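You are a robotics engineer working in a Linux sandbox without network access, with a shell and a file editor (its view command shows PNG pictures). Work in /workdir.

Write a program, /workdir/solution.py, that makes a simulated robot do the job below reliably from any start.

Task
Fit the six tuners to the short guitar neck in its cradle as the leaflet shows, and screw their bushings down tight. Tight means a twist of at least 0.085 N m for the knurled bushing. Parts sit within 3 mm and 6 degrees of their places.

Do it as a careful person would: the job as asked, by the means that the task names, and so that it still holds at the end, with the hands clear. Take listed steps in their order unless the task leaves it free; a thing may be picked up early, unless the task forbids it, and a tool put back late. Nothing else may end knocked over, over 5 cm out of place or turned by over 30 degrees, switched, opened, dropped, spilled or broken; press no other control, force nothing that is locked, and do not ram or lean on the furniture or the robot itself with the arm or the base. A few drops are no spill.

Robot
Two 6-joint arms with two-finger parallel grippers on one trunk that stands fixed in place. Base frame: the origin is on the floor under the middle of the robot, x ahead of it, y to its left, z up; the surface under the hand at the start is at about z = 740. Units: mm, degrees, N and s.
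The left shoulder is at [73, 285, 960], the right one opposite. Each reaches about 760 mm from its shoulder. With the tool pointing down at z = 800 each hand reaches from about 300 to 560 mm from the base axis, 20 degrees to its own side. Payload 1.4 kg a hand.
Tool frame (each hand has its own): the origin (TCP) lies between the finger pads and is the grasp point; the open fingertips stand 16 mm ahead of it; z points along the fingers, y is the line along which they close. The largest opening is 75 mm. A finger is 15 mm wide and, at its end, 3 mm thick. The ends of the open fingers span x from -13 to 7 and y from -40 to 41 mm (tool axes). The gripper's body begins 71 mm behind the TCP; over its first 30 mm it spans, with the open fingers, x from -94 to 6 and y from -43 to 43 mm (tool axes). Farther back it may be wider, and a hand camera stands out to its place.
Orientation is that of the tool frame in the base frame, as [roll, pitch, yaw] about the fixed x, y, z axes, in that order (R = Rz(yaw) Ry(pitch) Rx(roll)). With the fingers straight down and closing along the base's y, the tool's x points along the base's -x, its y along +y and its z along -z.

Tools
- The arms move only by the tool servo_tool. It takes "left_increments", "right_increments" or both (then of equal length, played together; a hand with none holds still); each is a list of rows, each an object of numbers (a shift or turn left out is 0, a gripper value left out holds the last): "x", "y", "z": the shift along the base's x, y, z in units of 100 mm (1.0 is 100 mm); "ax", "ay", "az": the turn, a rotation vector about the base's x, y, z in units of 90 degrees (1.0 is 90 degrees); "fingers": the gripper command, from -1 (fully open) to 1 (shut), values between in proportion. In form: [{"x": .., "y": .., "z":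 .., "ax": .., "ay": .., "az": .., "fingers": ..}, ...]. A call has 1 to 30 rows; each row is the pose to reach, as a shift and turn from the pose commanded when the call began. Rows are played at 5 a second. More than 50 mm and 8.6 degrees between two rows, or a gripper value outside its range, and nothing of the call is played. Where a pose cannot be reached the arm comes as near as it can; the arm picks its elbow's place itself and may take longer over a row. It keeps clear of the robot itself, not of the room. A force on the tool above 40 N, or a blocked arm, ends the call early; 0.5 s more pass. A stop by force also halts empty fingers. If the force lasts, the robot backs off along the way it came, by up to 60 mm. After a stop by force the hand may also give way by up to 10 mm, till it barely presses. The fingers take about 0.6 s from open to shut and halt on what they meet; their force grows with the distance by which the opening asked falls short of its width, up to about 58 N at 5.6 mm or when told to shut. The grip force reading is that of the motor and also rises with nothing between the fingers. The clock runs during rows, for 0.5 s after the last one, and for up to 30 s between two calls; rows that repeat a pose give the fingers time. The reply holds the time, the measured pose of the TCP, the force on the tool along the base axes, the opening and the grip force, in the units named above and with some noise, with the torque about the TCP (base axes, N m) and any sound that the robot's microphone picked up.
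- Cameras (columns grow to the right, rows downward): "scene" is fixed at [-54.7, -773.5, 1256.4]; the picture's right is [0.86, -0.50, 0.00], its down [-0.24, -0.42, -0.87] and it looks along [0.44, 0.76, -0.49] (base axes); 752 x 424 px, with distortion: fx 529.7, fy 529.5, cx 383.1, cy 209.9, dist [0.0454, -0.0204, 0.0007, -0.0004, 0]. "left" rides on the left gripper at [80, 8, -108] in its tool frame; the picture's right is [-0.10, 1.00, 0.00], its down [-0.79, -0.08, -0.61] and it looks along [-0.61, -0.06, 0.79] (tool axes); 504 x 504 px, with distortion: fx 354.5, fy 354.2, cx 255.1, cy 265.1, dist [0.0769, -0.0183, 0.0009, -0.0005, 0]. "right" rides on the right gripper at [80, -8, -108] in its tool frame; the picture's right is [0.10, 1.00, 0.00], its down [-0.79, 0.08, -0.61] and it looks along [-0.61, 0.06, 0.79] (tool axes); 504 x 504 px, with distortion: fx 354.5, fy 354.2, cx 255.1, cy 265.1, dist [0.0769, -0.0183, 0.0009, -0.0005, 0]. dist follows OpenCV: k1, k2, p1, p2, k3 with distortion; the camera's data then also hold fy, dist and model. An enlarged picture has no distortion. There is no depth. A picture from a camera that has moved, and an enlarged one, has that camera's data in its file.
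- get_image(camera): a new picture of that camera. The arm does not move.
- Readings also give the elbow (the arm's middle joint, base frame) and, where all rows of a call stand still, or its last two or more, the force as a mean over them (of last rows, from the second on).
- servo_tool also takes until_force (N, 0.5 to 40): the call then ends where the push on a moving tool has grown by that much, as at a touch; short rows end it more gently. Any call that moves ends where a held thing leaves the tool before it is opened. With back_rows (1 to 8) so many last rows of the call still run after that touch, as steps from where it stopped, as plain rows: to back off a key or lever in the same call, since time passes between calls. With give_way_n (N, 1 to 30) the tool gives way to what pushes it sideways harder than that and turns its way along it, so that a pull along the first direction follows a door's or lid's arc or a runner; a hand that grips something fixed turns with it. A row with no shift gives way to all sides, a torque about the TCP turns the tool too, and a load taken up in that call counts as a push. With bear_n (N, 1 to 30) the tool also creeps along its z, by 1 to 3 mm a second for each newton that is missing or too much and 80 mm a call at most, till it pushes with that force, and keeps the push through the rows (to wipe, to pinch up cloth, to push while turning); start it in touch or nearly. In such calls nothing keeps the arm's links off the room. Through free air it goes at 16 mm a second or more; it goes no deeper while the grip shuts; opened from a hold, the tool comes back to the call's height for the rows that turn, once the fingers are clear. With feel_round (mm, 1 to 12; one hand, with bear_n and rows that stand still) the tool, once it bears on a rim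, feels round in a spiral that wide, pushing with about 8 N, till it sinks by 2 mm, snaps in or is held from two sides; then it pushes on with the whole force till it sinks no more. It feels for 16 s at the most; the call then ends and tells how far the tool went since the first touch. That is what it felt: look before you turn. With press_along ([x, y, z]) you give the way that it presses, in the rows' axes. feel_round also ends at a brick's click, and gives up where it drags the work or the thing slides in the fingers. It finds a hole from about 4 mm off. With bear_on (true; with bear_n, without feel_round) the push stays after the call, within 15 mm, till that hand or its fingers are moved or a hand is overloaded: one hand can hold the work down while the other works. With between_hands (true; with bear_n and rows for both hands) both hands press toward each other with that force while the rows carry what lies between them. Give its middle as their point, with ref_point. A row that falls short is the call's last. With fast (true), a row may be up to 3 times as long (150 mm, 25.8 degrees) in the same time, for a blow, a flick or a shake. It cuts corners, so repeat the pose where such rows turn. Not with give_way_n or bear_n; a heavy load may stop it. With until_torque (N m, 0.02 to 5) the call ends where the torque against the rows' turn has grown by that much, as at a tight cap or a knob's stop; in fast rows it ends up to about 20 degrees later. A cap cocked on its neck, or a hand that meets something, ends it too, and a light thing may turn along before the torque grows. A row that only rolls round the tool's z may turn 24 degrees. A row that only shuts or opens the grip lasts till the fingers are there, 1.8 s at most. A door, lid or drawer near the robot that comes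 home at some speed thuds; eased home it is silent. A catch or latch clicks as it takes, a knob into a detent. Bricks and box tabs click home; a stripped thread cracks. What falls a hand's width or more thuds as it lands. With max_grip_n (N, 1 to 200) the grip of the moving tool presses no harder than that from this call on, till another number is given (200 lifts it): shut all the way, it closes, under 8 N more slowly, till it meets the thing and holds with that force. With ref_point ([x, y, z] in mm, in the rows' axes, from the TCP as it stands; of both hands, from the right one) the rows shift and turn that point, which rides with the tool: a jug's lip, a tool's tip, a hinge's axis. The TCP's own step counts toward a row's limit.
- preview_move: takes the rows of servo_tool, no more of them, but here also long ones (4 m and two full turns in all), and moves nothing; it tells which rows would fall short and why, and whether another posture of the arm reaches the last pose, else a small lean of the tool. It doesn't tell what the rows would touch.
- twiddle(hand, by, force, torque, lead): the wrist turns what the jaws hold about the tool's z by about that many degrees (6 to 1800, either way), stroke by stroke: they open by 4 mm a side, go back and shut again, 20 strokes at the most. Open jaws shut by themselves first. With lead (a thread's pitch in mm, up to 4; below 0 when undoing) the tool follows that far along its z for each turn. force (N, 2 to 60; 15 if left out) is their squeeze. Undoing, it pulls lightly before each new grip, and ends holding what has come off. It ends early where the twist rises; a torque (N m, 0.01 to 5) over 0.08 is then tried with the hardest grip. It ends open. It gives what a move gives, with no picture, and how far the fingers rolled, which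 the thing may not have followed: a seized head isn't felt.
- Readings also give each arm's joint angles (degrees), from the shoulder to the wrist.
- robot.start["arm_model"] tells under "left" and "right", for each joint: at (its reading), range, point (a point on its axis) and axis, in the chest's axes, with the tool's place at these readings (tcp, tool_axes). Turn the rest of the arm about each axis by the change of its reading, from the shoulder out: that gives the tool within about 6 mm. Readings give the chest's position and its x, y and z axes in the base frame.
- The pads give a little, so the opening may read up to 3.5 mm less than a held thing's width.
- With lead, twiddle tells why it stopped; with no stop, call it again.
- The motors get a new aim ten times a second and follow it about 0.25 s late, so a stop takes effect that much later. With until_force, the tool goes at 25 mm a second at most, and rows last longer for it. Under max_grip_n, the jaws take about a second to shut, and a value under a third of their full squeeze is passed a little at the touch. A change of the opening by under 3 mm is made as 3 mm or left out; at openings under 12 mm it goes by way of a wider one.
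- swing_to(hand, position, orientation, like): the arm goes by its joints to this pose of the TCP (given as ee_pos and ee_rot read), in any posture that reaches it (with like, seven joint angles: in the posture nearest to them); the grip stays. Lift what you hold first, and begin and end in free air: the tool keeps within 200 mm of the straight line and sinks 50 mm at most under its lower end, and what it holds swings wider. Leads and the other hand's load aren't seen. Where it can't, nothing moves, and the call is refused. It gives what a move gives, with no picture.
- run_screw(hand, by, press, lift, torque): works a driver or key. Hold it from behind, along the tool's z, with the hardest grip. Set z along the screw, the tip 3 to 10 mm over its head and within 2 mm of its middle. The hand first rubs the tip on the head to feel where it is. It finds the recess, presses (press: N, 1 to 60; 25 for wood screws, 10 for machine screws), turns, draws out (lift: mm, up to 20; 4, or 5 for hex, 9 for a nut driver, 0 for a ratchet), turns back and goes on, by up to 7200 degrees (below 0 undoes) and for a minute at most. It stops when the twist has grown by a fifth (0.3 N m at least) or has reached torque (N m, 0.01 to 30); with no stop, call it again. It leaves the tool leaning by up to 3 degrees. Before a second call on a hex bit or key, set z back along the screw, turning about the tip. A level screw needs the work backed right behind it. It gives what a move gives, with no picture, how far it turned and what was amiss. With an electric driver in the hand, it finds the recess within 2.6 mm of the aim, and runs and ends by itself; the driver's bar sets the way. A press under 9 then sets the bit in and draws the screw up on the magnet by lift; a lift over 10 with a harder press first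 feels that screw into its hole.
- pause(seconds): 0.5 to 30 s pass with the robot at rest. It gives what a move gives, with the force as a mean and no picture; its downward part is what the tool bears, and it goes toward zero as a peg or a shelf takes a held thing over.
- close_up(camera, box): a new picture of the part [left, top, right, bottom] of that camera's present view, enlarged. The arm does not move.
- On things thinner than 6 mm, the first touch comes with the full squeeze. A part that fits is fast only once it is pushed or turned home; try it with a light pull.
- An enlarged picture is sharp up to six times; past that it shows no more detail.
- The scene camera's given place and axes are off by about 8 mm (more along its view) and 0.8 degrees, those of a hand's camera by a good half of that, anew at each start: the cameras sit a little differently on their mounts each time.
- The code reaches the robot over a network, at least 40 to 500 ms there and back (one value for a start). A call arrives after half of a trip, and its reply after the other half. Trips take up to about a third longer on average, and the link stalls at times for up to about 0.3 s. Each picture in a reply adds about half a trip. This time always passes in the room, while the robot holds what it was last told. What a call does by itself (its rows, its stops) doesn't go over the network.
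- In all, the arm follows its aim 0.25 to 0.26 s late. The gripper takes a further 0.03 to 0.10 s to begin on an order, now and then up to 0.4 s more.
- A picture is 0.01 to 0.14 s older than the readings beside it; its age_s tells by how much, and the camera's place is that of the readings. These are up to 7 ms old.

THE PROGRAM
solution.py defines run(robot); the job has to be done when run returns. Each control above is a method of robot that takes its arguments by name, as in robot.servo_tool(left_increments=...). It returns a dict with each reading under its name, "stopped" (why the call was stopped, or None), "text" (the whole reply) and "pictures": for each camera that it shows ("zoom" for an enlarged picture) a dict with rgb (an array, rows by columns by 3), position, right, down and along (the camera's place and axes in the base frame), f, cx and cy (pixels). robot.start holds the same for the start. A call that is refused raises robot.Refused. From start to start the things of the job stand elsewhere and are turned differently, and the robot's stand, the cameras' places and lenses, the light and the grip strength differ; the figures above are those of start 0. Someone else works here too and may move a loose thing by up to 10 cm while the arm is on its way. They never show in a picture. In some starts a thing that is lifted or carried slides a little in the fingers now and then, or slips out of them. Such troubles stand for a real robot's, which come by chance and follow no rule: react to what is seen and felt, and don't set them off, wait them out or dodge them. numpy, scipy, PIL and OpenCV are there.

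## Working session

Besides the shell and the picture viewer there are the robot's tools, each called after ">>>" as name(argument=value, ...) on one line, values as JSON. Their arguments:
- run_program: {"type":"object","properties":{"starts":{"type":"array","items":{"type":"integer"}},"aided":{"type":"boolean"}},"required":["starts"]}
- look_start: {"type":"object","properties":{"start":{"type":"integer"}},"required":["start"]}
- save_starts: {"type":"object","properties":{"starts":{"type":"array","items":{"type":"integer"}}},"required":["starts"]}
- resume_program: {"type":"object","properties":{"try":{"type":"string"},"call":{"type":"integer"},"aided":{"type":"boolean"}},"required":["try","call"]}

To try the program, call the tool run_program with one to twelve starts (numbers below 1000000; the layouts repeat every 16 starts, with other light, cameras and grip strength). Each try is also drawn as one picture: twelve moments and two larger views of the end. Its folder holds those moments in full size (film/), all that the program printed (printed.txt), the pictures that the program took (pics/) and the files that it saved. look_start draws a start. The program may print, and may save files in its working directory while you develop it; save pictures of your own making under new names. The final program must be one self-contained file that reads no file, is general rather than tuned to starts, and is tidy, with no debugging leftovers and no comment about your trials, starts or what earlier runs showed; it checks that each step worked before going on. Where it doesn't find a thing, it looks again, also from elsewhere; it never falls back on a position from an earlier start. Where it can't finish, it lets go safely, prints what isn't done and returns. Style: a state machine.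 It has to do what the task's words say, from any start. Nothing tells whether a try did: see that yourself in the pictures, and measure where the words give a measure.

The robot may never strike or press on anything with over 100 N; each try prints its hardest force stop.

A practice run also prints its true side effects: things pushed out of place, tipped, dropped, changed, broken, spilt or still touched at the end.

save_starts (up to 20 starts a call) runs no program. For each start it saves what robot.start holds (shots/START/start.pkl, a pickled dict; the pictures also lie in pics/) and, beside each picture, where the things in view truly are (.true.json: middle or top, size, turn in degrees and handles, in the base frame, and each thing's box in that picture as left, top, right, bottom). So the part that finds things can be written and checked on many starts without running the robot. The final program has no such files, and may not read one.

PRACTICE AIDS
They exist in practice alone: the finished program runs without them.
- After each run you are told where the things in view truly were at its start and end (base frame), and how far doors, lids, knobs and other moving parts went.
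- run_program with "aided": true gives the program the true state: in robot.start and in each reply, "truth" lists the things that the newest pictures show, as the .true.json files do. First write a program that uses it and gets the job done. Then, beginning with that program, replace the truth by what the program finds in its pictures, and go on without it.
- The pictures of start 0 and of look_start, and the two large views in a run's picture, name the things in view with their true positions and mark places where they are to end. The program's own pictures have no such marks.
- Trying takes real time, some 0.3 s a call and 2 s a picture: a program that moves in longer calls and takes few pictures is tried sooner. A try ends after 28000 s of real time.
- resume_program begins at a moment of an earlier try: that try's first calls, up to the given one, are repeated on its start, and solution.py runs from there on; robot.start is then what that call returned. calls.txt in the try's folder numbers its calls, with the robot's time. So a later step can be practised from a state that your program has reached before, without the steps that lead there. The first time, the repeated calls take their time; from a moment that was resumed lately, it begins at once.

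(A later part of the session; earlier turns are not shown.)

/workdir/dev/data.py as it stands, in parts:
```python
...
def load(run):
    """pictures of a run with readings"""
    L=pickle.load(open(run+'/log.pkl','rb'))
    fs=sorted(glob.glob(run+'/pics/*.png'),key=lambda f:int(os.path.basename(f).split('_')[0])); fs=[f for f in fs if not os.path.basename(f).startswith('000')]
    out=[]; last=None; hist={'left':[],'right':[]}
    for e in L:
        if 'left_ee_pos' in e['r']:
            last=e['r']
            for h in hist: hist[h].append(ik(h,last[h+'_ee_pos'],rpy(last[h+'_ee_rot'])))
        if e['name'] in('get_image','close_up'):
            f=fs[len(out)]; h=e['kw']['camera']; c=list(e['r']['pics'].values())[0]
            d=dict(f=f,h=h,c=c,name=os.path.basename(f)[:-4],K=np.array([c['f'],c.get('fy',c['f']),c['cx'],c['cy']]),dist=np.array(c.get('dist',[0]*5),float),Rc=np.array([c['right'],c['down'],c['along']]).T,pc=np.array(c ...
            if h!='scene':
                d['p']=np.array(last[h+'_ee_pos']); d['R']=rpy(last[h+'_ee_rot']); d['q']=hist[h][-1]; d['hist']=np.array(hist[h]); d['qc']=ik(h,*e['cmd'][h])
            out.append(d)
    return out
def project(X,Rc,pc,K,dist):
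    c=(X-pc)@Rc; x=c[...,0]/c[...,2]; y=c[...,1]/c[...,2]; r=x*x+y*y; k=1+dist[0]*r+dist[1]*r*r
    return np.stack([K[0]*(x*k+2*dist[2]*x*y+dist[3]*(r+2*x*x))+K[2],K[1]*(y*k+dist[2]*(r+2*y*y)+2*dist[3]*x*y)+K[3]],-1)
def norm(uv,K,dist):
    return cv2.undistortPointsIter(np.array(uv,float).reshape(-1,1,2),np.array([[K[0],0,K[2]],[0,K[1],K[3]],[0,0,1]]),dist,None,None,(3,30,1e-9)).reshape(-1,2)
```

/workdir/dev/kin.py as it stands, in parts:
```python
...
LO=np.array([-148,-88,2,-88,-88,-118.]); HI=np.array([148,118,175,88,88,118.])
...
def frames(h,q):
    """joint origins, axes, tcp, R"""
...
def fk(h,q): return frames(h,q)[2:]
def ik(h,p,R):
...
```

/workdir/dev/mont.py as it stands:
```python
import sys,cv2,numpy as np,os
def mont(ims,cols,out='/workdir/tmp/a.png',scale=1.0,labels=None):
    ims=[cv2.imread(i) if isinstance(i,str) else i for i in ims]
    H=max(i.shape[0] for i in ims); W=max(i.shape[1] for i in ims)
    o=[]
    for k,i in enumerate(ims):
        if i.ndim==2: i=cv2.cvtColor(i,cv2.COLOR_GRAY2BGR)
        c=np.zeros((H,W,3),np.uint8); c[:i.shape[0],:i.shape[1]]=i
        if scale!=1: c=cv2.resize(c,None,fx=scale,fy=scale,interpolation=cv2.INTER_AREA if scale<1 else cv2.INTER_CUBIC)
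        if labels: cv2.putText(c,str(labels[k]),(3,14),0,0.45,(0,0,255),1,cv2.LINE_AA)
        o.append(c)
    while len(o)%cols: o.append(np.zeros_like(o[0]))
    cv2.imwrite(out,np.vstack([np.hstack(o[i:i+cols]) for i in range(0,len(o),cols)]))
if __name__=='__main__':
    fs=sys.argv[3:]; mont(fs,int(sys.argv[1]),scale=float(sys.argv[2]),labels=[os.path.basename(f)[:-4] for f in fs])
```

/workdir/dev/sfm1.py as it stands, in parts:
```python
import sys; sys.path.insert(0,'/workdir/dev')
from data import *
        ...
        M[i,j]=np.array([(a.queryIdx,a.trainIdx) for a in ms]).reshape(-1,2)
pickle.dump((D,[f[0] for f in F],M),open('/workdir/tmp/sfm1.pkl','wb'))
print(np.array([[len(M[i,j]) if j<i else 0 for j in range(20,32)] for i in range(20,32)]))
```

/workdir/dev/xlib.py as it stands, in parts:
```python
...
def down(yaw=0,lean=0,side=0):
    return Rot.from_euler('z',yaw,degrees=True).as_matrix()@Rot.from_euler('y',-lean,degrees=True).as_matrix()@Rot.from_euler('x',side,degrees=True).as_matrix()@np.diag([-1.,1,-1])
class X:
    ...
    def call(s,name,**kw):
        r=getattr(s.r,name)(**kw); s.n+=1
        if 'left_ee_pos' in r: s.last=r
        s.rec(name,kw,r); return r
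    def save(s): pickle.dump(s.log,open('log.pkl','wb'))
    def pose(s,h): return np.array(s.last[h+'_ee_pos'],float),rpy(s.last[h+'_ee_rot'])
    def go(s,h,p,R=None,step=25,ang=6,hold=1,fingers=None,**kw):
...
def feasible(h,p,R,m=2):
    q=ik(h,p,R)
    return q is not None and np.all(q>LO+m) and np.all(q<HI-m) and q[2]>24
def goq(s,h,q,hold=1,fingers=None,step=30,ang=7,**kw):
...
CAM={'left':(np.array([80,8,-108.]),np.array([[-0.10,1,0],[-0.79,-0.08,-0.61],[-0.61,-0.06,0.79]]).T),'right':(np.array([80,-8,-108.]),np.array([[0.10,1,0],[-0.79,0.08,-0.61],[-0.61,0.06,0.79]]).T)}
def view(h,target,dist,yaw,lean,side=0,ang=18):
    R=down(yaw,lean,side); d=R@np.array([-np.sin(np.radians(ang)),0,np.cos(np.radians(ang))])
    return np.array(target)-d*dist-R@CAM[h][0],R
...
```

```bash
cd /workdir; cat > dev/sfm2.py <<'EOF'
import sys; sys.path.insert(0,'/workdir/dev')
from data import *
from scipy.optimize import least_squares
from scipy.sparse import lil_matrix
import scipy.sparse as sp, scipy.sparse.linalg as spl
np.set_printoptions(precision=2,suppress=True,linewidth=170)
D,F,M=pickle.load(open('/workdir/tmp/sfm1.pkl','rb'))
s0=pickle.load(open('/workdir/shots/0/start.pkl','rb'))
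MT={}
for h in('left','right'):
    c=s0['pictures'][h]; m=s0['arm_model'][h]; R=np.array(m['tool_axes']).T; p=np.array(s0[h+'_ee_pos'])
    MT[h]=(R.T@(c['position']-p),Rot.from_matrix(R.T@np.array([c['right'],c['down'],c['along']]).T).as_matrix()); print(MT[h][0],MT[h][1].T.round(4).tolist())
    MT[h]=(np.array([80,8 if h=='left' else -8,-108.]),MT[h][1])
for d in D:
    R=Rot.from_matrix(d['Rc']@MT[d['h']][1].T).as_matrix(); d['qp']=ik(d['h'],d['pc']-R@MT[d['h']][0],R)
N=[np.c_[norm(F[i],d['K'],d['dist']),np.ones(len(F[i]))] for i,d in enumerate(D)]
I=np.concatenate([np.full(len(m),k[0]) for k,m in M.items()]);J=np.concatenate([np.full(len(m),k[1]) for k,m in M.items()])
A=np.concatenate([N[k[0]][m[:,0]] for k,m in M.items()]);B=np.concatenate([N[k[1]][m[:,1]] for k,m in M.items()]); IA=np.concatenate([m for m in M.values()])
def poses(x):
    o=[]
    for d in D:
        p,R=fk(d['h'],d['qp']+(x[:6] if d['h']=='right' else x[6:])); o.append((p+R@MT[d['h']][0],R@MT[d['h']][1]))
    return np.array([a[0] for a in o]),np.array([a[1] for a in o])
def epi(P,R,sel):
    a=np.einsum('nij,nj->ni',R[I[sel]],A[sel]); b=np.einsum('nij,nj->ni',R[J[sel]],B[sel]); t=P[I[sel]]-P[J[sel]]
    n1=np.cross(t,a); n2=np.cross(t,b)
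    return 354*np.sum(n1*b,1)/np.sqrt((n1**2).sum(1)+(n2**2).sum(1)+1e-9)
P,R=poses(np.zeros(12)); base=np.linalg.norm(P[I]-P[J],axis=1)
sel=np.where(base>20)[0]; x=np.zeros(12)
for fs in (20,8,3,1.5):
    x=least_squares(lambda x:np.r_[epi(*poses(x),sel),x],x,loss='cauchy',f_scale=fs).x; print(fs,x,np.mean(np.abs(epi(*poses(x),sel))<2))
P,R=poses(x)
# free poses on epipolar terms
ok=np.zeros(len(I),bool)
for k in M:
    s=np.where((I==k[0])&(J==k[1]))[0]
    if len(s)<12: continue
    e=np.abs(epi(P,R,s))<8 if base[s[0]]>20 else np.linalg.norm(A[s]-B[s],axis=1)*354<12
    s=s[e]
    if len(s)<12: continue
    if base[s[0]]>20:
        E,m=cv2.findEssentialMat(A[s,:2],B[s,:2],np.eye(3),cv2.RANSAC,0.999,1.0/354)
    else: E,m=cv2.findHomography(A[s,:2],B[s,:2],cv2.RANSAC,1.2/354)
    if m is not None: ok[s[m.ravel()>0]]=True
from scipy.sparse.csgraph import connected_components
off=np.r_[0,np.cumsum([len(f) for f in F])]
g=sp.coo_matrix((np.ones(ok.sum()),(off[I[ok]]+IA[ok,0],off[J[ok]]+IA[ok,1])),shape=(off[-1],)*2)
n,lab=connected_components(g,directed=False); img=np.repeat(np.arange(len(D)),np.diff(off)); NN=np.concatenate(N)
obs=[];X=[]
for l in np.where(np.bincount(lab)>=4)[0]:
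    s=np.where(lab==l)[0]
    dirs=np.einsum('nij,nj->ni',R[img[s]],NN[s]); dirs/=np.linalg.norm(dirs,axis=1)[:,None]
    if np.ptp(P[img[s]],axis=0).max()<40: continue
    w=np.ones(len(s))
    for it in range(8):
        Q=(np.eye(3)-dirs[:,:,None]*dirs[:,None])*w[:,None,None]; Xi=np.linalg.solve(Q.sum(0)+1e-9*np.eye(3),np.einsum('nij,nj->i',Q,P[img[s]]))
        e=np.linalg.norm(np.cross(Xi-P[img[s]],dirs),axis=1)/np.linalg.norm(Xi-P[img[s]],axis=1)*354; w=1/(1+(e/3)**2)
    s=s[e<7]
    if len(s)>=4 and np.ptp(P[img[s]],axis=0).max()>40 and 700<Xi[2]<1100: obs+=[(len(X),k) for k in s]; X.append(Xi)
obs=np.array(obs);X=np.array(X); oi=img[obs[:,1]]; op=obs[:,0]; on=NN[obs[:,1],:2]; print(len(X),len(obs),np.bincount(oi))
P0,R0=P.copy(),R.copy()
for it in range(25):
    c=np.einsum('nji,nj->ni',R[oi],X[op]-P[oi]); r=354*(c[:,:2]/c[:,2:]-on); e=np.linalg.norm(r,axis=1); w=1/np.sqrt(1+(e/max(0.4,3*0.7**it))**2)/0.4
    Jc=np.zeros((len(c),2,3)); Jc[:,0,0]=Jc[:,1,1]=354/c[:,2]; Jc[:,:,2]=-354*c[:,:2]/c[:,2:]**2
    JX=np.einsum('nij,nkj->nik',Jc,R[oi]); Jw=np.cross(JX,(X[op]-P[oi])[:,None,:])
    vals=np.concatenate([-JX,Jw,JX],2)*w[:,None,None]; cols=np.concatenate([6*oi[:,None]+np.arange(6),6*len(D)+3*op[:,None]+np.arange(3)],1)
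    Jm=sp.csr_matrix((vals.ravel(),(np.repeat(np.arange(2*len(c)),9),np.repeat(cols[:,None],2,1).ravel())))
    pw=np.r_[np.tile([1/20]*3+[1/0.2]*3,len(D)),np.full(3*len(X),1e-3)]**2
    pr=np.r_[np.c_[P-P0,Rot.from_matrix(R@R0.transpose(0,2,1)).as_rotvec()].ravel(),np.zeros(3*len(X))]
    dx=-spl.spsolve((Jm.T@Jm+sp.diags(pw)).tocsc(),Jm.T@(r*w[:,None]).ravel()+pw*pr); dp=dx[:6*len(D)].reshape(-1,6)
    P+=dp[:,:3]; R=Rot.from_rotvec(dp[:,3:]).as_matrix()@R; X+=dx[6*len(D):].reshape(-1,3)
print(np.median(e),np.mean(e<1))
pickle.dump((D,P,R,X,MT),open('/workdir/tmp/sfm2.pkl','wb'))
for i,d in enumerate(D):
    Rt=R[i]@MT[d['h']][1].T; q=ik(d['h'],P[i]-Rt@MT[d['h']][0],Rt)
    print(d['name'],d['qp'].round(0),q-d['qp'] if q is not None else None,(d['qp']-d['q']).round(1))
EOF
python3 dev/sfm2.py
```

```text
[  80.56    8.37 -108.42] [[-0.0955, 0.9954, -0.0005], [-0.7867, -0.0758, -0.6127], [-0.6099, -0.0582, 0.7904]]
[  79.37   -7.33 -108.24] [[0.0992, 0.9951, -0.0004], [-0.7863, 0.0781, -0.6129], [-0.6098, 0.0611, 0.7902]]
20 [ 0.57  1.91 -0.3   2.97 -0.28  0.01  1.37  3.18 -3.09  7.19  1.18  0.68] 0.2572381730730583
8 [ 0.74  1.27  1.04  1.76 -0.81  1.21  1.11  2.35 -1.05  6.35  0.56  1.52] 0.29197872425943544
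3 [ 0.91  1.1   1.23  1.51 -0.9   1.67  1.27  1.87 -0.13  5.98  0.6   2.05] 0.29961548252254183
1.5 [ 0.95  1.12  1.22  1.46 -0.91  1.76  1.33  1.77  0.13  5.81  0.65  2.18] 0.3004997387424805
756 7766 [190  63 267 269 287 285 295 309 289 270 263 269 303 292 271  52 131  62  71  73  74  61  69  77  83  51  77 108  61  80 110 154  81 104 191 169 110 126  84 123  39 148
  64 100  64  48 104 140 109  39 116 116 153 105 117]
0.47499669678788864 0.6765387586917332
004_right [ 52.  35.  74.  85.  26. 102.] [ 1.08  1.1   1.35  0.85 -1.22  1.44] [-0.   0.1 -0.2  0.1  0.1  0.2]
006_right [ 23.  48.  65.  76. -12.   0.] [ 0.64  0.47  2.2   0.98 -1.17  1.71] [ 0.   0.2 -0.5  0.1 -0.1 -0.2]
009_right [42. 42. 65. 85. 15. 63.] [ 0.8   0.89  1.79  0.64 -1.46  1.37] [ 0.  -0.  -0.1  0.2  0.1 -0. ]
012_right [43. 42. 65. 85. 15. 64.] [ 0.82  0.77  1.9   0.62 -1.41  1.43] [-0.   0.2 -0.4  0.2 -0.  -0. ]
015_right [42. 42. 66. 85. 15. 64.] [ 0.97  0.82  1.91  0.57 -1.35  1.46] [-0.   0.1 -0.2  0.1  0.  -0.1]
019_right [43. 42. 65. 85. 15. 64.] [ 0.75  0.79  1.98  0.56 -1.38  1.48] [-0.   0.2 -0.5  0.2  0.  -0.1]
022_right [43. 41. 66. 85. 15. 64.] [ 0.75  0.7   1.85  0.68 -1.39  1.45] [ 0.   0.1 -0.3  0.1  0.   0. ]
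026_right [43. 41. 66. 85. 15. 64.] [ 0.73  0.71  1.84  0.7  -1.37  1.46] [-0.   0.1 -0.3  0.  -0.  -0.1]
029_right [42. 42. 66. 85. 15. 64.] [ 0.84  0.75  1.85  0.68 -1.38  1.44] [-0.   0.2 -0.4  0.2  0.   0.1]
032_right [42. 42. 65. 86. 15. 64.] [ 0.8   0.74  1.85  0.67 -1.4   1.4 ] [-0.   0.2 -0.4  0.2 -0.  -0. ]
036_right [43. 42. 65. 85. 15. 64.] [ 0.79  0.6   2.13  0.5  -1.35  1.45] [-0.   0.2 -0.3  0.1  0.  -0. ]
039_right [43. 42. 66. 85. 16. 64.] [ 0.72  0.75  1.91  0.58 -1.3   1.44] [-0.   0.3 -0.5  0.3  0.  -0.1]
043_right [43. 42. 66. 85. 15. 64.] [ 0.79  0.81  1.8   0.69 -1.44  1.4 ] [-0.   0.3 -0.5  0.2  0.  -0. ]
046_right [43. 42. 66. 85. 15. 65.] [ 0.68  0.59  2.1   0.49 -1.38  1.46] [-0.   0.2 -0.4  0.2 -0.  -0.1]
049_right [43. 42. 66. 85. 15. 64.] [ 0.69  0.87  1.76  0.73 -1.45  1.35] [-0.   0.2 -0.5  0.3  0.   0.1]
052_right [ 39.  27. 103.  50.   1. -18.] [ 1.08  1.46  0.57  2.07 -1.    1.98] [ 0.1 -0.  -0.  -0.2  0.1 -0.1]
054_right [44. 35. 79. 70. 16. 22.] [ 0.57  0.92  1.25  1.25 -1.6   1.27] [ 0.   0.2 -0.3  0.3  0.1  0.2]
056_right [27. 29. 93. 63. -9. 20.] [ 0.79  1.18  1.14  1.24 -0.98  1.68] [ 0.  -0.  -0.1 -0.  -0.1 -0. ]
059_right [ 35.  22. 108.  43.  -7. -37.] [ 0.69  1.8   0.13  2.74 -1.04  1.68] [ 0.   0.1 -0.2 -0.   0.  -0.1]
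062_right [ 35.  22. 108.  43.  -7. -37.] [ 0.98  1.56  0.32  2.53 -0.99  1.74] [ 0.1  0.2 -0.2  0.1  0.1  0.1]
065_right [ 35.  21. 109.  43.  -7. -37.] [ 0.82  1.74  0.2   2.59 -0.99  1.74] [ 0.1  0.1 -0.2  0.1  0.1  0.1]
069_right [ 35.  21. 109.  42.  -6. -37.] [ 0.8   1.73  0.15  2.73 -0.79  1.71] [ 0.1  0.  -0.2  0.   0.   0.1]
072_right [ 35.  21. 108.  42.  -7. -37.] [ 0.77  1.82 -0.07  2.86 -0.96  1.67] [ 0.   0.1 -0.2  0.1  0.1  0.1]
076_right [ 35.  22. 108.  42.  -7. -37.] [ 0.85  1.5   0.36  2.52 -0.92  1.79] [ 0.   0.1 -0.3  0.2  0.   0. ]
079_right [ 35.  22. 108.  42.  -7. -38.] [ 0.75  1.53  0.31  2.55 -0.98  1.64] [ 0.   0.1 -0.2  0.1  0.   0.1]
081_right [ 45. -18. 148.  19.   6. -20.] [ 1.22  1.41  0.92  2.14 -0.84  2.12] [ 0.1  0.1 -0.3 -0.1  0.2  0.2]
084_right [27. 47. 67. 75. -8. -4.] [ 0.72  0.64  1.79  1.05 -1.12  1.51] [ 0.   0.2 -0.4  0.4 -0.1  0.1]
086_right [ 24.  39.  65.  80. -12. -18.] [ 0.92  0.22  2.96  0.38 -1.07  1.87] [ 0.   0.2 -0.4  0.2  0.  -0.1]
088_right [ 35.  30.  84.  65.  -4. -33.] [ 0.8   1.12  1.22  1.85 -1.27  1.74] [ 0.1  0.2 -0.3  0.   0.1  0. ]
091_right [26. 55. 58. 80.  1. 51.] [ 0.91  0.3   2.41  0.52 -1.47  1.41] [ 0.   0.1 -0.3  0.3 -0.   0.2]
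093_right [ 38.  20.  93.  63.   2. -15.] [ 0.75  1.34  0.94  2.08 -1.12  1.83] [ 0.1  0.2 -0.3  0.  -0.  -0.1]
096_right [33. 34. 91. 61.  7. 55.] [ 1.07  0.92  1.28  1.07 -1.48  1.45] [-0.   0.1 -0.2  0.1  0.   0.2]
098_right [ 20.  10. 114.  46. -17. -43.] [ 1.3   0.98  1.31  1.76 -0.57  2.23] [ 0.1  0.2 -0.3  0.1  0.  -0.2]
101_right [29. 44. 67. 83. 10. 88.] [ 0.75  0.28  2.45  0.32 -1.41  1.43] [-0.   0.2 -0.4  0.3  0.   0.2]
103_right [ 42.   8. 110.  52.  17.  60.] [ 0.92  0.86  1.83  1.09 -1.26  1.84] [-0.   0.1 -0.1 -0.2  0.  -0.1]
105_right [46. 40. 81. 67. 28. 71.] [ 0.89  0.99  1.22  1.21 -1.4   1.61] [-0.   0.2 -0.4  0.3  0.1  0.1]
108_right [ 48.  22. 108.  52.  25.  79.] [ 1.01  1.45  0.91  1.51 -1.13  1.7 ] [-0.   0.1 -0.1 -0.3 -0.   0. ]
110_right [38. 25. 93. 61.  6. 19.] [ 0.82  0.91  1.33  1.32 -1.3   1.62] [ 0.   0.1 -0.3  0.2 -0.  -0.2]
113_right [ 31.  20.  90.  70.  -8. -27.] [ 0.99  1.05  1.48  1.24 -1.01  1.86] [ 0.   0.1 -0.2  0.2 -0.1 -0.2]
115_right [ 35.  -9. 140.  28.  13.  97.] [ 1.65  1.41  1.55  0.89 -0.48  2.26] [-0.   0.2 -0.2 -0.  -0.1  0.3]
118_right [ 25.  36.  86.  61. -20. -52.] [ 0.71  1.6   0.25  2.37 -0.96  1.35] [ 0.1  0.2 -0.3  0.3 -0.  -0.1]
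120_right [33. 27. 86. 74.  6. 98.] [ 0.87  0.73  1.97  0.49 -1.11  1.65] [-0.1  0.2 -0.4  0.2 -0.1  0. ]
123_right [ 26.  25. 106.  44. -14.   1.] [ 0.99  1.11  1.21  1.53 -0.92  1.92] [ 0.1  0.1 -0.2  0.  -0.1 -0.1]
125_right [ 23.  34.  77.  70. -14. -10.] [ 0.81  0.12  2.78  0.41 -1.09  1.79] [ 0.   0.1 -0.2  0.4  0.  -0. ]
127_right [30. 33. 94. 53. -0. 29.] [ 0.71  1.    1.37  1.36 -1.49  1.34] [-0.1  0.2 -0.4  0.2  0.   0.1]
132_left [-51.  60.  35.  76.  21.  49.] [ 1.   -2.49  8.72  0.85 -0.25  2.3 ] [-0.1 -0.2  0.3 -0.1 -0.1 -0. ]
134_left [-58.  66.  32.  73. -14. -41.] [1.56 0.65 2.83 4.45 0.77 2.63] [-0.1  0.  -0.  -0.2 -0.1 -0.2]
136_left [-52.  34.  85.  37.  10.   2.] [ 1.11  2.16 -0.1   6.12  0.26  2.27] [-0.1 -0.3  0.3 -0.2 -0.   0.2]
139_left [-54.  35.  83.  39.  11.  17.] [1.24 1.56 0.63 5.56 0.1  2.22] [-0.  -0.1  0.1  0.1  0.2  0.3]
141_left [-51.  26.  99.  33.  12.  59.] [1.26 1.54 1.23 4.89 0.54 2.37] [-0.1 -0.1  0.1 -0.1 -0.2  0.1]
143_left [-55.  50.  52.  66.   2. -13.] [1.49 1.77 0.69 5.29 0.48 2.65] [-0.  -0.2  0.2  0.1 -0.  -0.2]
146_left [-58.  35.  93.  25.  -4.   5.] [1.44 2.03 0.29 5.68 0.81 2.35] [-0.1 -0.1  0.  -0.1 -0.1  0.1]
148_left [-49.  49.  56.  66.   7. -42.] [ 1.36  3.01 -1.72  6.9   0.2   2.79] [-0.  -0.1  0.1  0.1 -0.  -0.1]
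150_left [-57.  56.  50.  63.   0.  -6.] [1.37 1.72 0.64 5.45 0.49 2.45] [-0.1 -0.4  0.6 -0.2 -0.1  0. ]
152_left [-53.  23.  94.  39.  11.  25.] [1.15 1.82 0.68 5.41 0.32 2.35] [-0.  -0.1  0.1 -0.2  0.1  0.2]
```

```bash
cd /workdir; cat >> dev/sfm2.py <<'EOF'
pickle.dump((oi,op,on,e),open('/workdir/tmp/sfm2o.pkl','wb'))
EOF
python3 dev/sfm2.py >/dev/null
cat > dev/sfm3.py <<'EOF'
import sys; sys.path.insert(0,'/workdir/dev')
from data import *
import scipy.sparse as sp, scipy.sparse.linalg as spl
np.set_printoptions(precision=2,suppress=True,linewidth=170)
D,P,R,X,MT=pickle.load(open('/workdir/tmp/sfm2.pkl','rb')); oi,op,on,e=pickle.load(open('/workdir/tmp/sfm2o.pkl','rb'))
k=e<1.5; oi,op,on=oi[k],op[k],on[k]; X0=X.copy()
def grav(h,q):
    Pj,A,p,R=frames(h,q)
    coms=[(1,(Pj[1]+Pj[2])/2,1.4),(2,(Pj[2]+Pj[3])/2,1.0),(3,(Pj[3]+Pj[4])/2,0.45),(4,Pj[4]+R[:,2]*20,0.4),(5,Pj[4]+R[:,2]*80,0.6)]
    return np.array([sum(np.cross(c-Pj[j],[0,0,-9.81*m])@A[j] for l,c,m in coms if l>=j)/1000 for j in range(6)])
for d in D:
    d['g']=grav(d['h'],d['qp']); hs=np.vstack([d['hist'],d['qp']]); b=np.zeros(6)
    for a in np.diff(hs,axis=0): b=np.clip(b+a/0.3,-1,1)
    d['b']=b
NP=6+6+6+6+6
def poses(x):
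    o=[]
    for d in D:
        y=x[:NP] if d['h']=='right' else x[NP:]
        p,R=fk(d['h'],d['qp']+y[:6]+y[6:12]*d['g']+y[18:24]*d['b']+y[24:30]*np.radians(d['qp']-[0,35,85,65,0,0]))
        o.append((p+R@(MT[d['h']][0]+y[12:15]),R@Rot.from_rotvec(y[15:18],degrees=True).as_matrix()@MT[d['h']][1]))
    return np.array([a[0] for a in o]),np.array([a[1] for a in o])
for name,sig in [('offsets',[3]*6+[1e-4]*6+[1e-4]*6+[1e-4]*12),('+mount',[3]*6+[1e-4]*6+[4]*3+[.5]*3+[1e-4]*12),('+sag',[3]*6+[0.5]*6+[4]*3+[.5]*3+[1e-4]*12),('+backlash',[3]*6+[0.5]*6+[4]*3+[.5]*3+[0.3]*6+[1e-4]*6),('+gain',[3]*6+[0.5]*6+[4]*3+[.5]*3+[0.3]*6+[1]*6)]:
    sig=np.tile(sig,2); x=np.zeros(2*NP); x[:6]=[.9,1.1,1.2,1.4,-1.1,1.6]; x[NP:NP+6]=[1.3,1.8,.5,5.6,.5,2.3]; X=X0.copy()
    for it in range(12):
        P,R=poses(x); G=[]
        for j in range(2*NP):
            y=x.copy(); y[j]+=1e-4; P1,R1=poses(y); G.append(np.c_[P1-P,Rot.from_matrix(R1@R.transpose(0,2,1)).as_rotvec()].ravel()/1e-4)
        G=sp.block_diag([np.array(G).T,sp.eye(3*len(X))]).tocsr()
        c=np.einsum('nji,nj->ni',R[oi],X[op]-P[oi]); r=354*(c[:,:2]/c[:,2:]-on); e=np.linalg.norm(r,axis=1); w=1/np.sqrt(1+(e/max(0.6,3*0.7**it))**2)/0.6
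        Jc=np.zeros((len(c),2,3)); Jc[:,0,0]=Jc[:,1,1]=354/c[:,2]; Jc[:,:,2]=-354*c[:,:2]/c[:,2:]**2
        JX=np.einsum('nij,nkj->nik',Jc,R[oi]); Jw=np.cross(JX,(X[op]-P[oi])[:,None,:])
        vals=np.concatenate([-JX,Jw,JX],2)*w[:,None,None]; cols=np.concatenate([6*oi[:,None]+np.arange(6),6*len(D)+3*op[:,None]+np.arange(3)],1)
        Jm=sp.csr_matrix((vals.ravel(),(np.repeat(np.arange(2*len(c)),9),np.repeat(cols[:,None],2,1).ravel())),shape=(2*len(c),G.shape[0]))@G
        pw=np.r_[1/sig,np.full(3*len(X),1e-3)]**2
        dx=-spl.spsolve((Jm.T@Jm+sp.diags(pw)).tocsc(),Jm.T@(r*w[:,None]).ravel()+pw*np.r_[x,np.zeros(3*len(X))])
        x+=dx[:2*NP]; X+=dx[2*NP:].reshape(-1,3)
    print(name,np.median(e),np.mean(e<1),np.sum(np.log(1+(e/.6)**2))); print(x[:NP].reshape(-1,6),x[NP:].reshape(-1,6),sep='\n')
    if name=='+backlash': pickle.dump((D,P,R,X,MT),open('/workdir/tmp/sfm3.pkl','wb'))
EOF
python3 dev/sfm3.py
```

```text
offsets 0.7560266787477359 0.6010494245091401 7606.755803707429
[[ 1.28  0.49  1.41  1.36 -0.89  1.61]
 [ 0.   -0.    0.    0.   -0.    0.  ]
 [ 0.    0.   -0.   -0.    0.   -0.  ]
 [-0.   -0.    0.   -0.   -0.   -0.  ]
 [ 0.   -0.    0.   -0.    0.   -0.  ]]
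[[ 1.47  0.98  0.92  5.69  0.5   2.24]
 [ 0.   -0.   -0.    0.    0.    0.  ]
 [-0.   -0.   -0.    0.   -0.    0.  ]
 [-0.   -0.    0.   -0.    0.    0.  ]
 [ 0.    0.    0.   -0.    0.    0.  ]]
+mount 0.7359627161259186 0.6333784698713608 6810.354554969623
[[ 0.85  1.    1.1   1.91 -0.83  1.05]
 [ 0.   -0.    0.    0.   -0.    0.  ]
 [ 0.57 -0.33 -7.78 -0.42  0.27  0.04]
 [-0.   -0.    0.   -0.   -0.   -0.  ]
 [-0.   -0.    0.   -0.    0.   -0.  ]]
[[ 1.74  1.76 -0.45  6.83  1.12  2.21]
 [ 0.   -0.    0.    0.   -0.    0.  ]
 [ 0.01 -2.32 -4.41 -0.26 -0.09  0.14]
 [-0.   -0.    0.   -0.    0.   -0.  ]
 [-0.   -0.    0.   -0.    0.   -0.  ]]
+sag 0.6864389507949802 0.6574136763710223 6359.925642769629
[[ 0.08 -0.59  1.    2.91 -0.92  1.11]
 [ 0.    0.05 -0.17  1.06 -0.66  0.  ]
 [ 2.16  0.   -5.03 -0.2   0.07  0.03]
 [-0.   -0.    0.   -0.   -0.   -0.  ]
 [-0.    0.   -0.    0.    0.   -0.  ]]
[[ 1.52  1.02 -1.34  7.62  0.03  2.92]
 [ 0.    0.06 -0.25  2.42  0.12  0.  ]
 [-1.1  -1.48 -1.97 -0.11  0.2   0.13]
 [-0.   -0.    0.   -0.    0.   -0.  ]
 [-0.    0.   -0.    0.    0.   -0.  ]]
+backlash 0.5416010009655927 0.766249153689912 4917.448164600766
[[ 0.56 -0.91  1.21  3.25 -0.82  0.81]
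 [ 0.    0.08 -0.23  1.05 -0.1   0.  ]
 [ 2.59 -0.25 -5.52 -0.31  0.01  0.03]
 [-0.09 -0.07  0.03 -0.04 -0.07 -0.08]
 [ 0.    0.   -0.    0.   -0.   -0.  ]]
[[ 1.41  0.01 -0.31  7.45  0.19  2.02]
 [ 0.    0.09 -0.17  1.19  1.13  0.  ]
 [-1.3  -2.02 -3.7  -0.32  0.1   0.12]
 [-0.12 -0.19 -0.24 -0.22 -0.04 -0.02]
 [ 0.    0.   -0.   -0.   -0.   -0.  ]]
+gain 0.5323198856916493 0.7716655382532159 4848.489454912884
[[ 0.68  0.98  3.    2.35 -0.82  0.89]
 [ 0.   -0.16 -0.31  1.62 -0.3   0.  ]
 [ 1.07 -0.26 -5.04 -0.32  0.03  0.03]
 [-0.09 -0.06  0.03 -0.04 -0.07 -0.07]
 [-0.    1.   -0.84  0.05 -0.27 -0.06]]
[[ 1.61  1.42  0.64  6.82  0.44  1.7 ]
 [ 0.   -0.06 -0.28  1.    0.22  0.  ]
 [-2.25 -2.2  -1.01 -0.44  0.13  0.12]
 [-0.14 -0.19 -0.24 -0.23 -0.04 -0.06]
 [ 0.44 -0.13 -0.96 -0.87 -0.71  0.03]]
```

```bash
cd /workdir; cat > dev/rect.py <<'EOF'
import sys; sys.path.insert(0,'/workdir/dev')
from data import *
from mont import mont
D,P,R,X,MT=pickle.load(open('/workdir/tmp/sfm3.pkl','rb'))
def rect(i,z,x0,x1,y0,y1,s):
    d=D[i]; g=np.stack(np.meshgrid(np.arange(x1,x0,-1/s),np.arange(y1,y0,-1/s),indexing='ij'),-1); g=np.dstack([g,np.full(g.shape[:2],z)])
    uv=project(g,R[i],P[i],d['K'],d['dist']).astype(np.float32)
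    im=cv2.remap(cv2.imread(d['f']),uv[...,0],uv[...,1],cv2.INTER_CUBIC).astype(np.float32)
    m=cv2.remap(255-cv2.imread(f'/workdir/tmp/mask_{d["h"]}.png',0),uv[...,0],uv[...,1],cv2.INTER_NEAREST)>0
    return im,m
if __name__=='__main__':
    for box in ([270,365,-185,-40],[435,520,-180,-40]):
        o=[]
        for z in np.arange(745,776,1.):
            A=[rect(i,z,*box,1) for i in range(len(D)) if D[i]['h']=='right' and not 3<i<15 and not 18<i<25]
            S=np.ma.array([cv2.Laplacian(cv2.GaussianBlur(np.log(a[0][...,1]+10),(0,0),0.8),cv2.CV_32F) for a in A],mask=[cv2.erode(a[1].astype(np.uint8),np.ones((5,5)))==0 for a in A])
            o.append((z,round(float((S.mean(0)**2).mean()*1e4),1)))
        print([(int(a),b) for a,b in o])
    print(np.histogram(X[:,2],np.arange(730,780,2)))
EOF
python3 dev/rect.py
```

```text
[(745, 2.7), (746, 2.6), (747, 2.4), (748, 2.4), (749, 2.5), (750, 2.6), (751, 2.6), (752, 2.7), (753, 3.0), (754, 3.4), (755, 3.6), (756, 3.6), (757, 3.7), (758, 3.8), (759, 3.8), (760, 3.9), (761, 3.8), (762, 3.6), (763, 3.5), (764, 3.5), (765, 3.5), (766, 3.4), (767, 3.5), (768, 4.1), (769, 5.6), (770, 7.4), (771, 8.5), (772, 9.2), (773, 9.7), (774, 10.5), (775, 12.2)]
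[(745, 2.4), (746, 2.6), (747, 2.8), (748, 3.0), (749, 3.2), (750, 3.4), (751, 3.8), (752, 4.4), (753, 5.4), (754, 7.0), (755, 9.3), (756, 11.8), (757, 13.2), (758, 12.5), (759, 10.1), (760, 7.5), (761, 5.7), (762, 4.5), (763, 3.7), (764, 3.1), (765, 2.7), (766, 2.3), (767, 2.2), (768, 2.2), (769, 2.5), (770, 2.7), (771, 2.8), (772, 2.8), (773, 2.9), (774, 2.9), (775, 2.8)]
(array([ 4,  5,  4,  6, 11, 13, 16, 16, 22, 38, 39, 59, 40, 41, 38, 29, 24,
       16, 20, 22, 25, 29, 50, 50]), array([730, 732, 734, 736, 738, 740, 742, 744, 746, 748, 750, 752, 754,
       756, 758, 760, 762, 764, 766, 768, 770, 772, 774, 776, 778]))
```

```bash
cd /workdir; cat >> dev/xlib.py <<'EOF'
OFF0={'right':np.array([0.85,1,1.1,1.9,-0.83,1.05]),'left':np.array([1.74,1.76,-0.45,6.83,1.12,2.21])}
def gotrue(s,h,p,R,off=OFF0,**kw):
    q=ik(h,p,R)
    if q is None or np.any(q-off[h]<LO+1) or np.any(q-off[h]>HI-1): print('infeasible',p,q); return False
    s.goq(h,q-off[h],**kw); return True
def zoomtrue(s,h,target,size,off=OFF0):
    p,R=fk(h,ik(h,*s.pose(h))+off[h]); c=CAM[h][1].T@(R.T@(np.array(target)-p)-CAM[h][0]+[0,0,5]); u=np.array([255,265])+354*c[:2]/c[2]; w=max(354*size/c[2]/2,42)
    u=np.clip(u,w,504-w)
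    return s.call('close_up',camera=h,box=[int(u[0]-w),int(u[1]-w),int(u[0]+w),int(u[1]+w)])
X.gotrue=gotrue; X.zoomtrue=zoomtrue
EOF
cat > solution.py <<'EOF'
import sys,os,time
sys.path.insert(0,'/workdir/dev')
from xlib import *
def run(robot):
    x=X(robot); h='right'
    x.go('left',[300,330,1000],down(0))
    def shot(h,tg,dist,yaw,lean,size,ang=25,full=False,side=0):
        p,R=view(h,tg,dist,yaw,lean,side,ang)
        q=ik(h,p,R)
        if q is None: print('no',tg,yaw,lean); return
        p0,R0=x.cmd[h]
        if p0[2]<840: x.go(h,p0+[0,0,45],hold=0)
        if feasible(h,p+[0,0,45],R) : x.gotrue(h,p+[0,0,45],R,hold=0)
        if x.gotrue(h,p,R,hold=5):
            if full: x.call('get_image',camera=h)
            x.zoomtrue(h,tg,size); print(x.n,tg,yaw,lean,p.round(0))
    T=[332,-445,760]
    shot(h,T,175,-9,-12,62,12); shot(h,T,180,-9,32,62,33); shot(h,T,180,70,28,62,33); shot(h,T,180,-99,28,62,33); shot(h,T,180,35,10,62,30)
    B=[525,-289,746]
    shot(h,B,180,0,0,26,8); shot(h,B,200,0,36,26,33)
    K=[317,-110,772]
    shot(h,K,190,0,-5,150,14,True); shot(h,K,190,0,20,140,28,True); shot(h,K,190,90,20,130,28,True); shot(h,K,200,45,10,140,24,True);shot(h,K,200,-50,5,140,22,True)
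    H=[480,-105,754]
    shot(h,H,200,0,0,170,14,True); shot(h,H,240,0,25,170,33,True); shot(h,H,220,70,15,150,25,True)
    x.goq(h,ik(h,[330,-330,960],down(0)))
    h='left'
    shot(h,[317,390,780],200,0,-5,120,14,True); shot(h,[317,390,780],200,-80,20,120,30,True)
    shot(h,[462,390,755],200,0,0,150,14,True); shot(h,[462,390,755],230,0,30,150,33,True); shot(h,[462,420,755],200,-90,28,100,33,True)
    shot(h,[470,150,755],230,-10,30,200,33,True); shot(h,[475,0,755],260,-20,30,200,30,True)
    x.save()
EOF
```

```text
(no output)
```

>>> run_program(starts=[0])

```text
start 0: the program ran to its end; ended at 119 s after 83 calls; force stops 0; side effects: none; picture: runs/006_start0/film.png
truly, at the start (base frame, mm): short guitar neck middle [472.0, 124.0, 753.0], turned -88.0 degrees; sealed tuner middle [332.0, -445.0, 760.0], turned -9.0 degrees; sealed tuner middle [625.0, -275.0, 760.0], turned -54.0 degrees; sealed tuner middle [337.0, -310.0, 769.0], turned 180.0 degrees; sealed tuner middle [397.0, -320.0, 769.0], turned -163.0 degrees; sealed tuner middle [207.0, -170.0, 760.0], turned -8.0 degrees; sealed tuner middle [526.0, -226.0, 760.0], turned -2.0 degrees; knurled bushing middle [215.0, -1.0, 746.0], turned -2.0 degrees; knurled bushing middle [347.0, -204.0, 746.0], turned 155.0 degrees; knurled bushing middle [331.0, -257.0, 755.0], turned -41.0 degrees; knurled bushing middle [396.0, -188.0, 746.0], turned -160.0 degrees; knurled bushing middle [525.0, -289.0, 746.0], turned -42.0 degrees; tuner board middle [357.0, -285.0, 749.0], turned -90.0 degrees; neck cradle middle [317.0, 120.0, 765.0], turned -90.0 degrees; red patch lead middle [439.0, -567.0, 743.0]; tuner leaflet middle [663.0, -21.0, 873.0], turned -93.0 degrees
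truly, at the end (base frame, mm): short guitar neck middle [472.0, 124.0, 753.0], turned -88.0 degrees; sealed tuner middle [332.0, -445.0, 760.0], turned -9.0 degrees; sealed tuner middle [625.0, -275.0, 760.0], turned -54.0 degrees; sealed tuner middle [337.0, -310.0, 769.0], turned 180.0 degrees; sealed tuner middle [397.0, -320.0, 769.0], turned -163.0 degrees; sealed tuner middle [526.0, -226.0, 760.0], turned -2.0 degrees; knurled bushing middle [347.0, -204.0, 746.0], turned 155.0 degrees; knurled bushing middle [331.0, -257.0, 755.0], turned -41.0 degrees; knurled bushing middle [396.0, -188.0, 746.0], turned -160.0 degrees; knurled bushing middle [525.0, -289.0, 746.0], turned -42.0 degrees; neck cradle middle [317.0, 120.0, 765.0], turned -90.0 degrees; tuner board middle [357.0, -285.0, 749.0], turned -90.0 degrees; tuner leaflet middle [663.0, -21.0, 873.0], turned -93.0 degrees; red patch lead middle [439.0, -567.0, 743.0]; blue patch lead middle [521.0, -566.0, 743.0]; yellow patch lead middle [603.0, -566.0, 743.0]
truly, parts that move: shipping box right side turns from 90 (shut) to 0 (open) degrees: 0 at the start, 0 to 0 on the way, 0 at the end; shipping box right front ear turns from 90 (shut) to 0 (open) degrees: -0 at the start, -0 to -0 on the way, -0 at the end
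4 [332, -445, 760] -9 -12 [ 388. -446.  813.]
8 [332, -445, 760] -9 32 [ 296. -431.  787.]
12 [332, -445, 760] 70 28 [ 312. -476.  789.]
16 [332, -445, 760] -99 28 [ 346. -411.  789.]
20 [332, -445, 760] 35 10 [ 313. -449.  805.]
no [525, -289, 746] 0 0
24 [525, -289, 746] 0 36 [ 466. -281.  777.]
29 [317, -110, 772] 0 -5 [ 358. -102.  845.]
33 [317, -110, 772] 0 20 [ 288. -102.  825.]
38 [317, -110, 772] 90 20 [ 309. -139.  825.]
43 [317, -110, 772] 45 10 [ 301. -114.  845.]
47 [317, -110, 772] -50 5 [ 322. -104.  850.]
no [480, -105, 754] 0 0
51 [480, -105, 754] 0 25 [395. -97. 817.]
56 [480, -105, 754] 70 15 [ 460. -136.  839.]
61 [317, 390, 780] 0 -5 [356. 382. 863.]
65 [317, 390, 780] -80 20 [302. 429. 834.]
69 [462, 390, 755] 0 0 [494. 382. 841.]
73 [462, 390, 755] 0 30 [380. 382. 806.]
infeasible [454.         473.58520522 794.16130904] [ 28.37452147  52.46077339  71.58744698  70.13276784  24.39778629
 121.45527723]
78 [470, 150, 755] -10 30 [388. 156. 806.]
83 [475, 0, 755] -20 30 [377.  27. 831.]
```

```bash
cd /workdir; ls runs/006_start0/pics/*zoom.png | xargs -n1 basename | tr '\n' ' '; python3 dev/mont.py 3 1 $(ls runs/006_start0/pics/*zoom.png | head -6); cp tmp/a.png tmp/b.png;  python3 dev/mont.py 3 1 $(ls runs/006_start0/pics/*zoom.png | tail -n +7 | head -7)
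```

```text
005_zoom.png 010_zoom.png 015_zoom.png 020_zoom.png 025_zoom.png 030_zoom.png 036_zoom.png 041_zoom.png 047_zoom.png 053_zoom.png 058_zoom.png 063_zoom.png 069_zoom.png 075_zoom.png 080_zoom.png 085_zoom.png 090_zoom.png 096_zoom.png 101_zoom.png 
```

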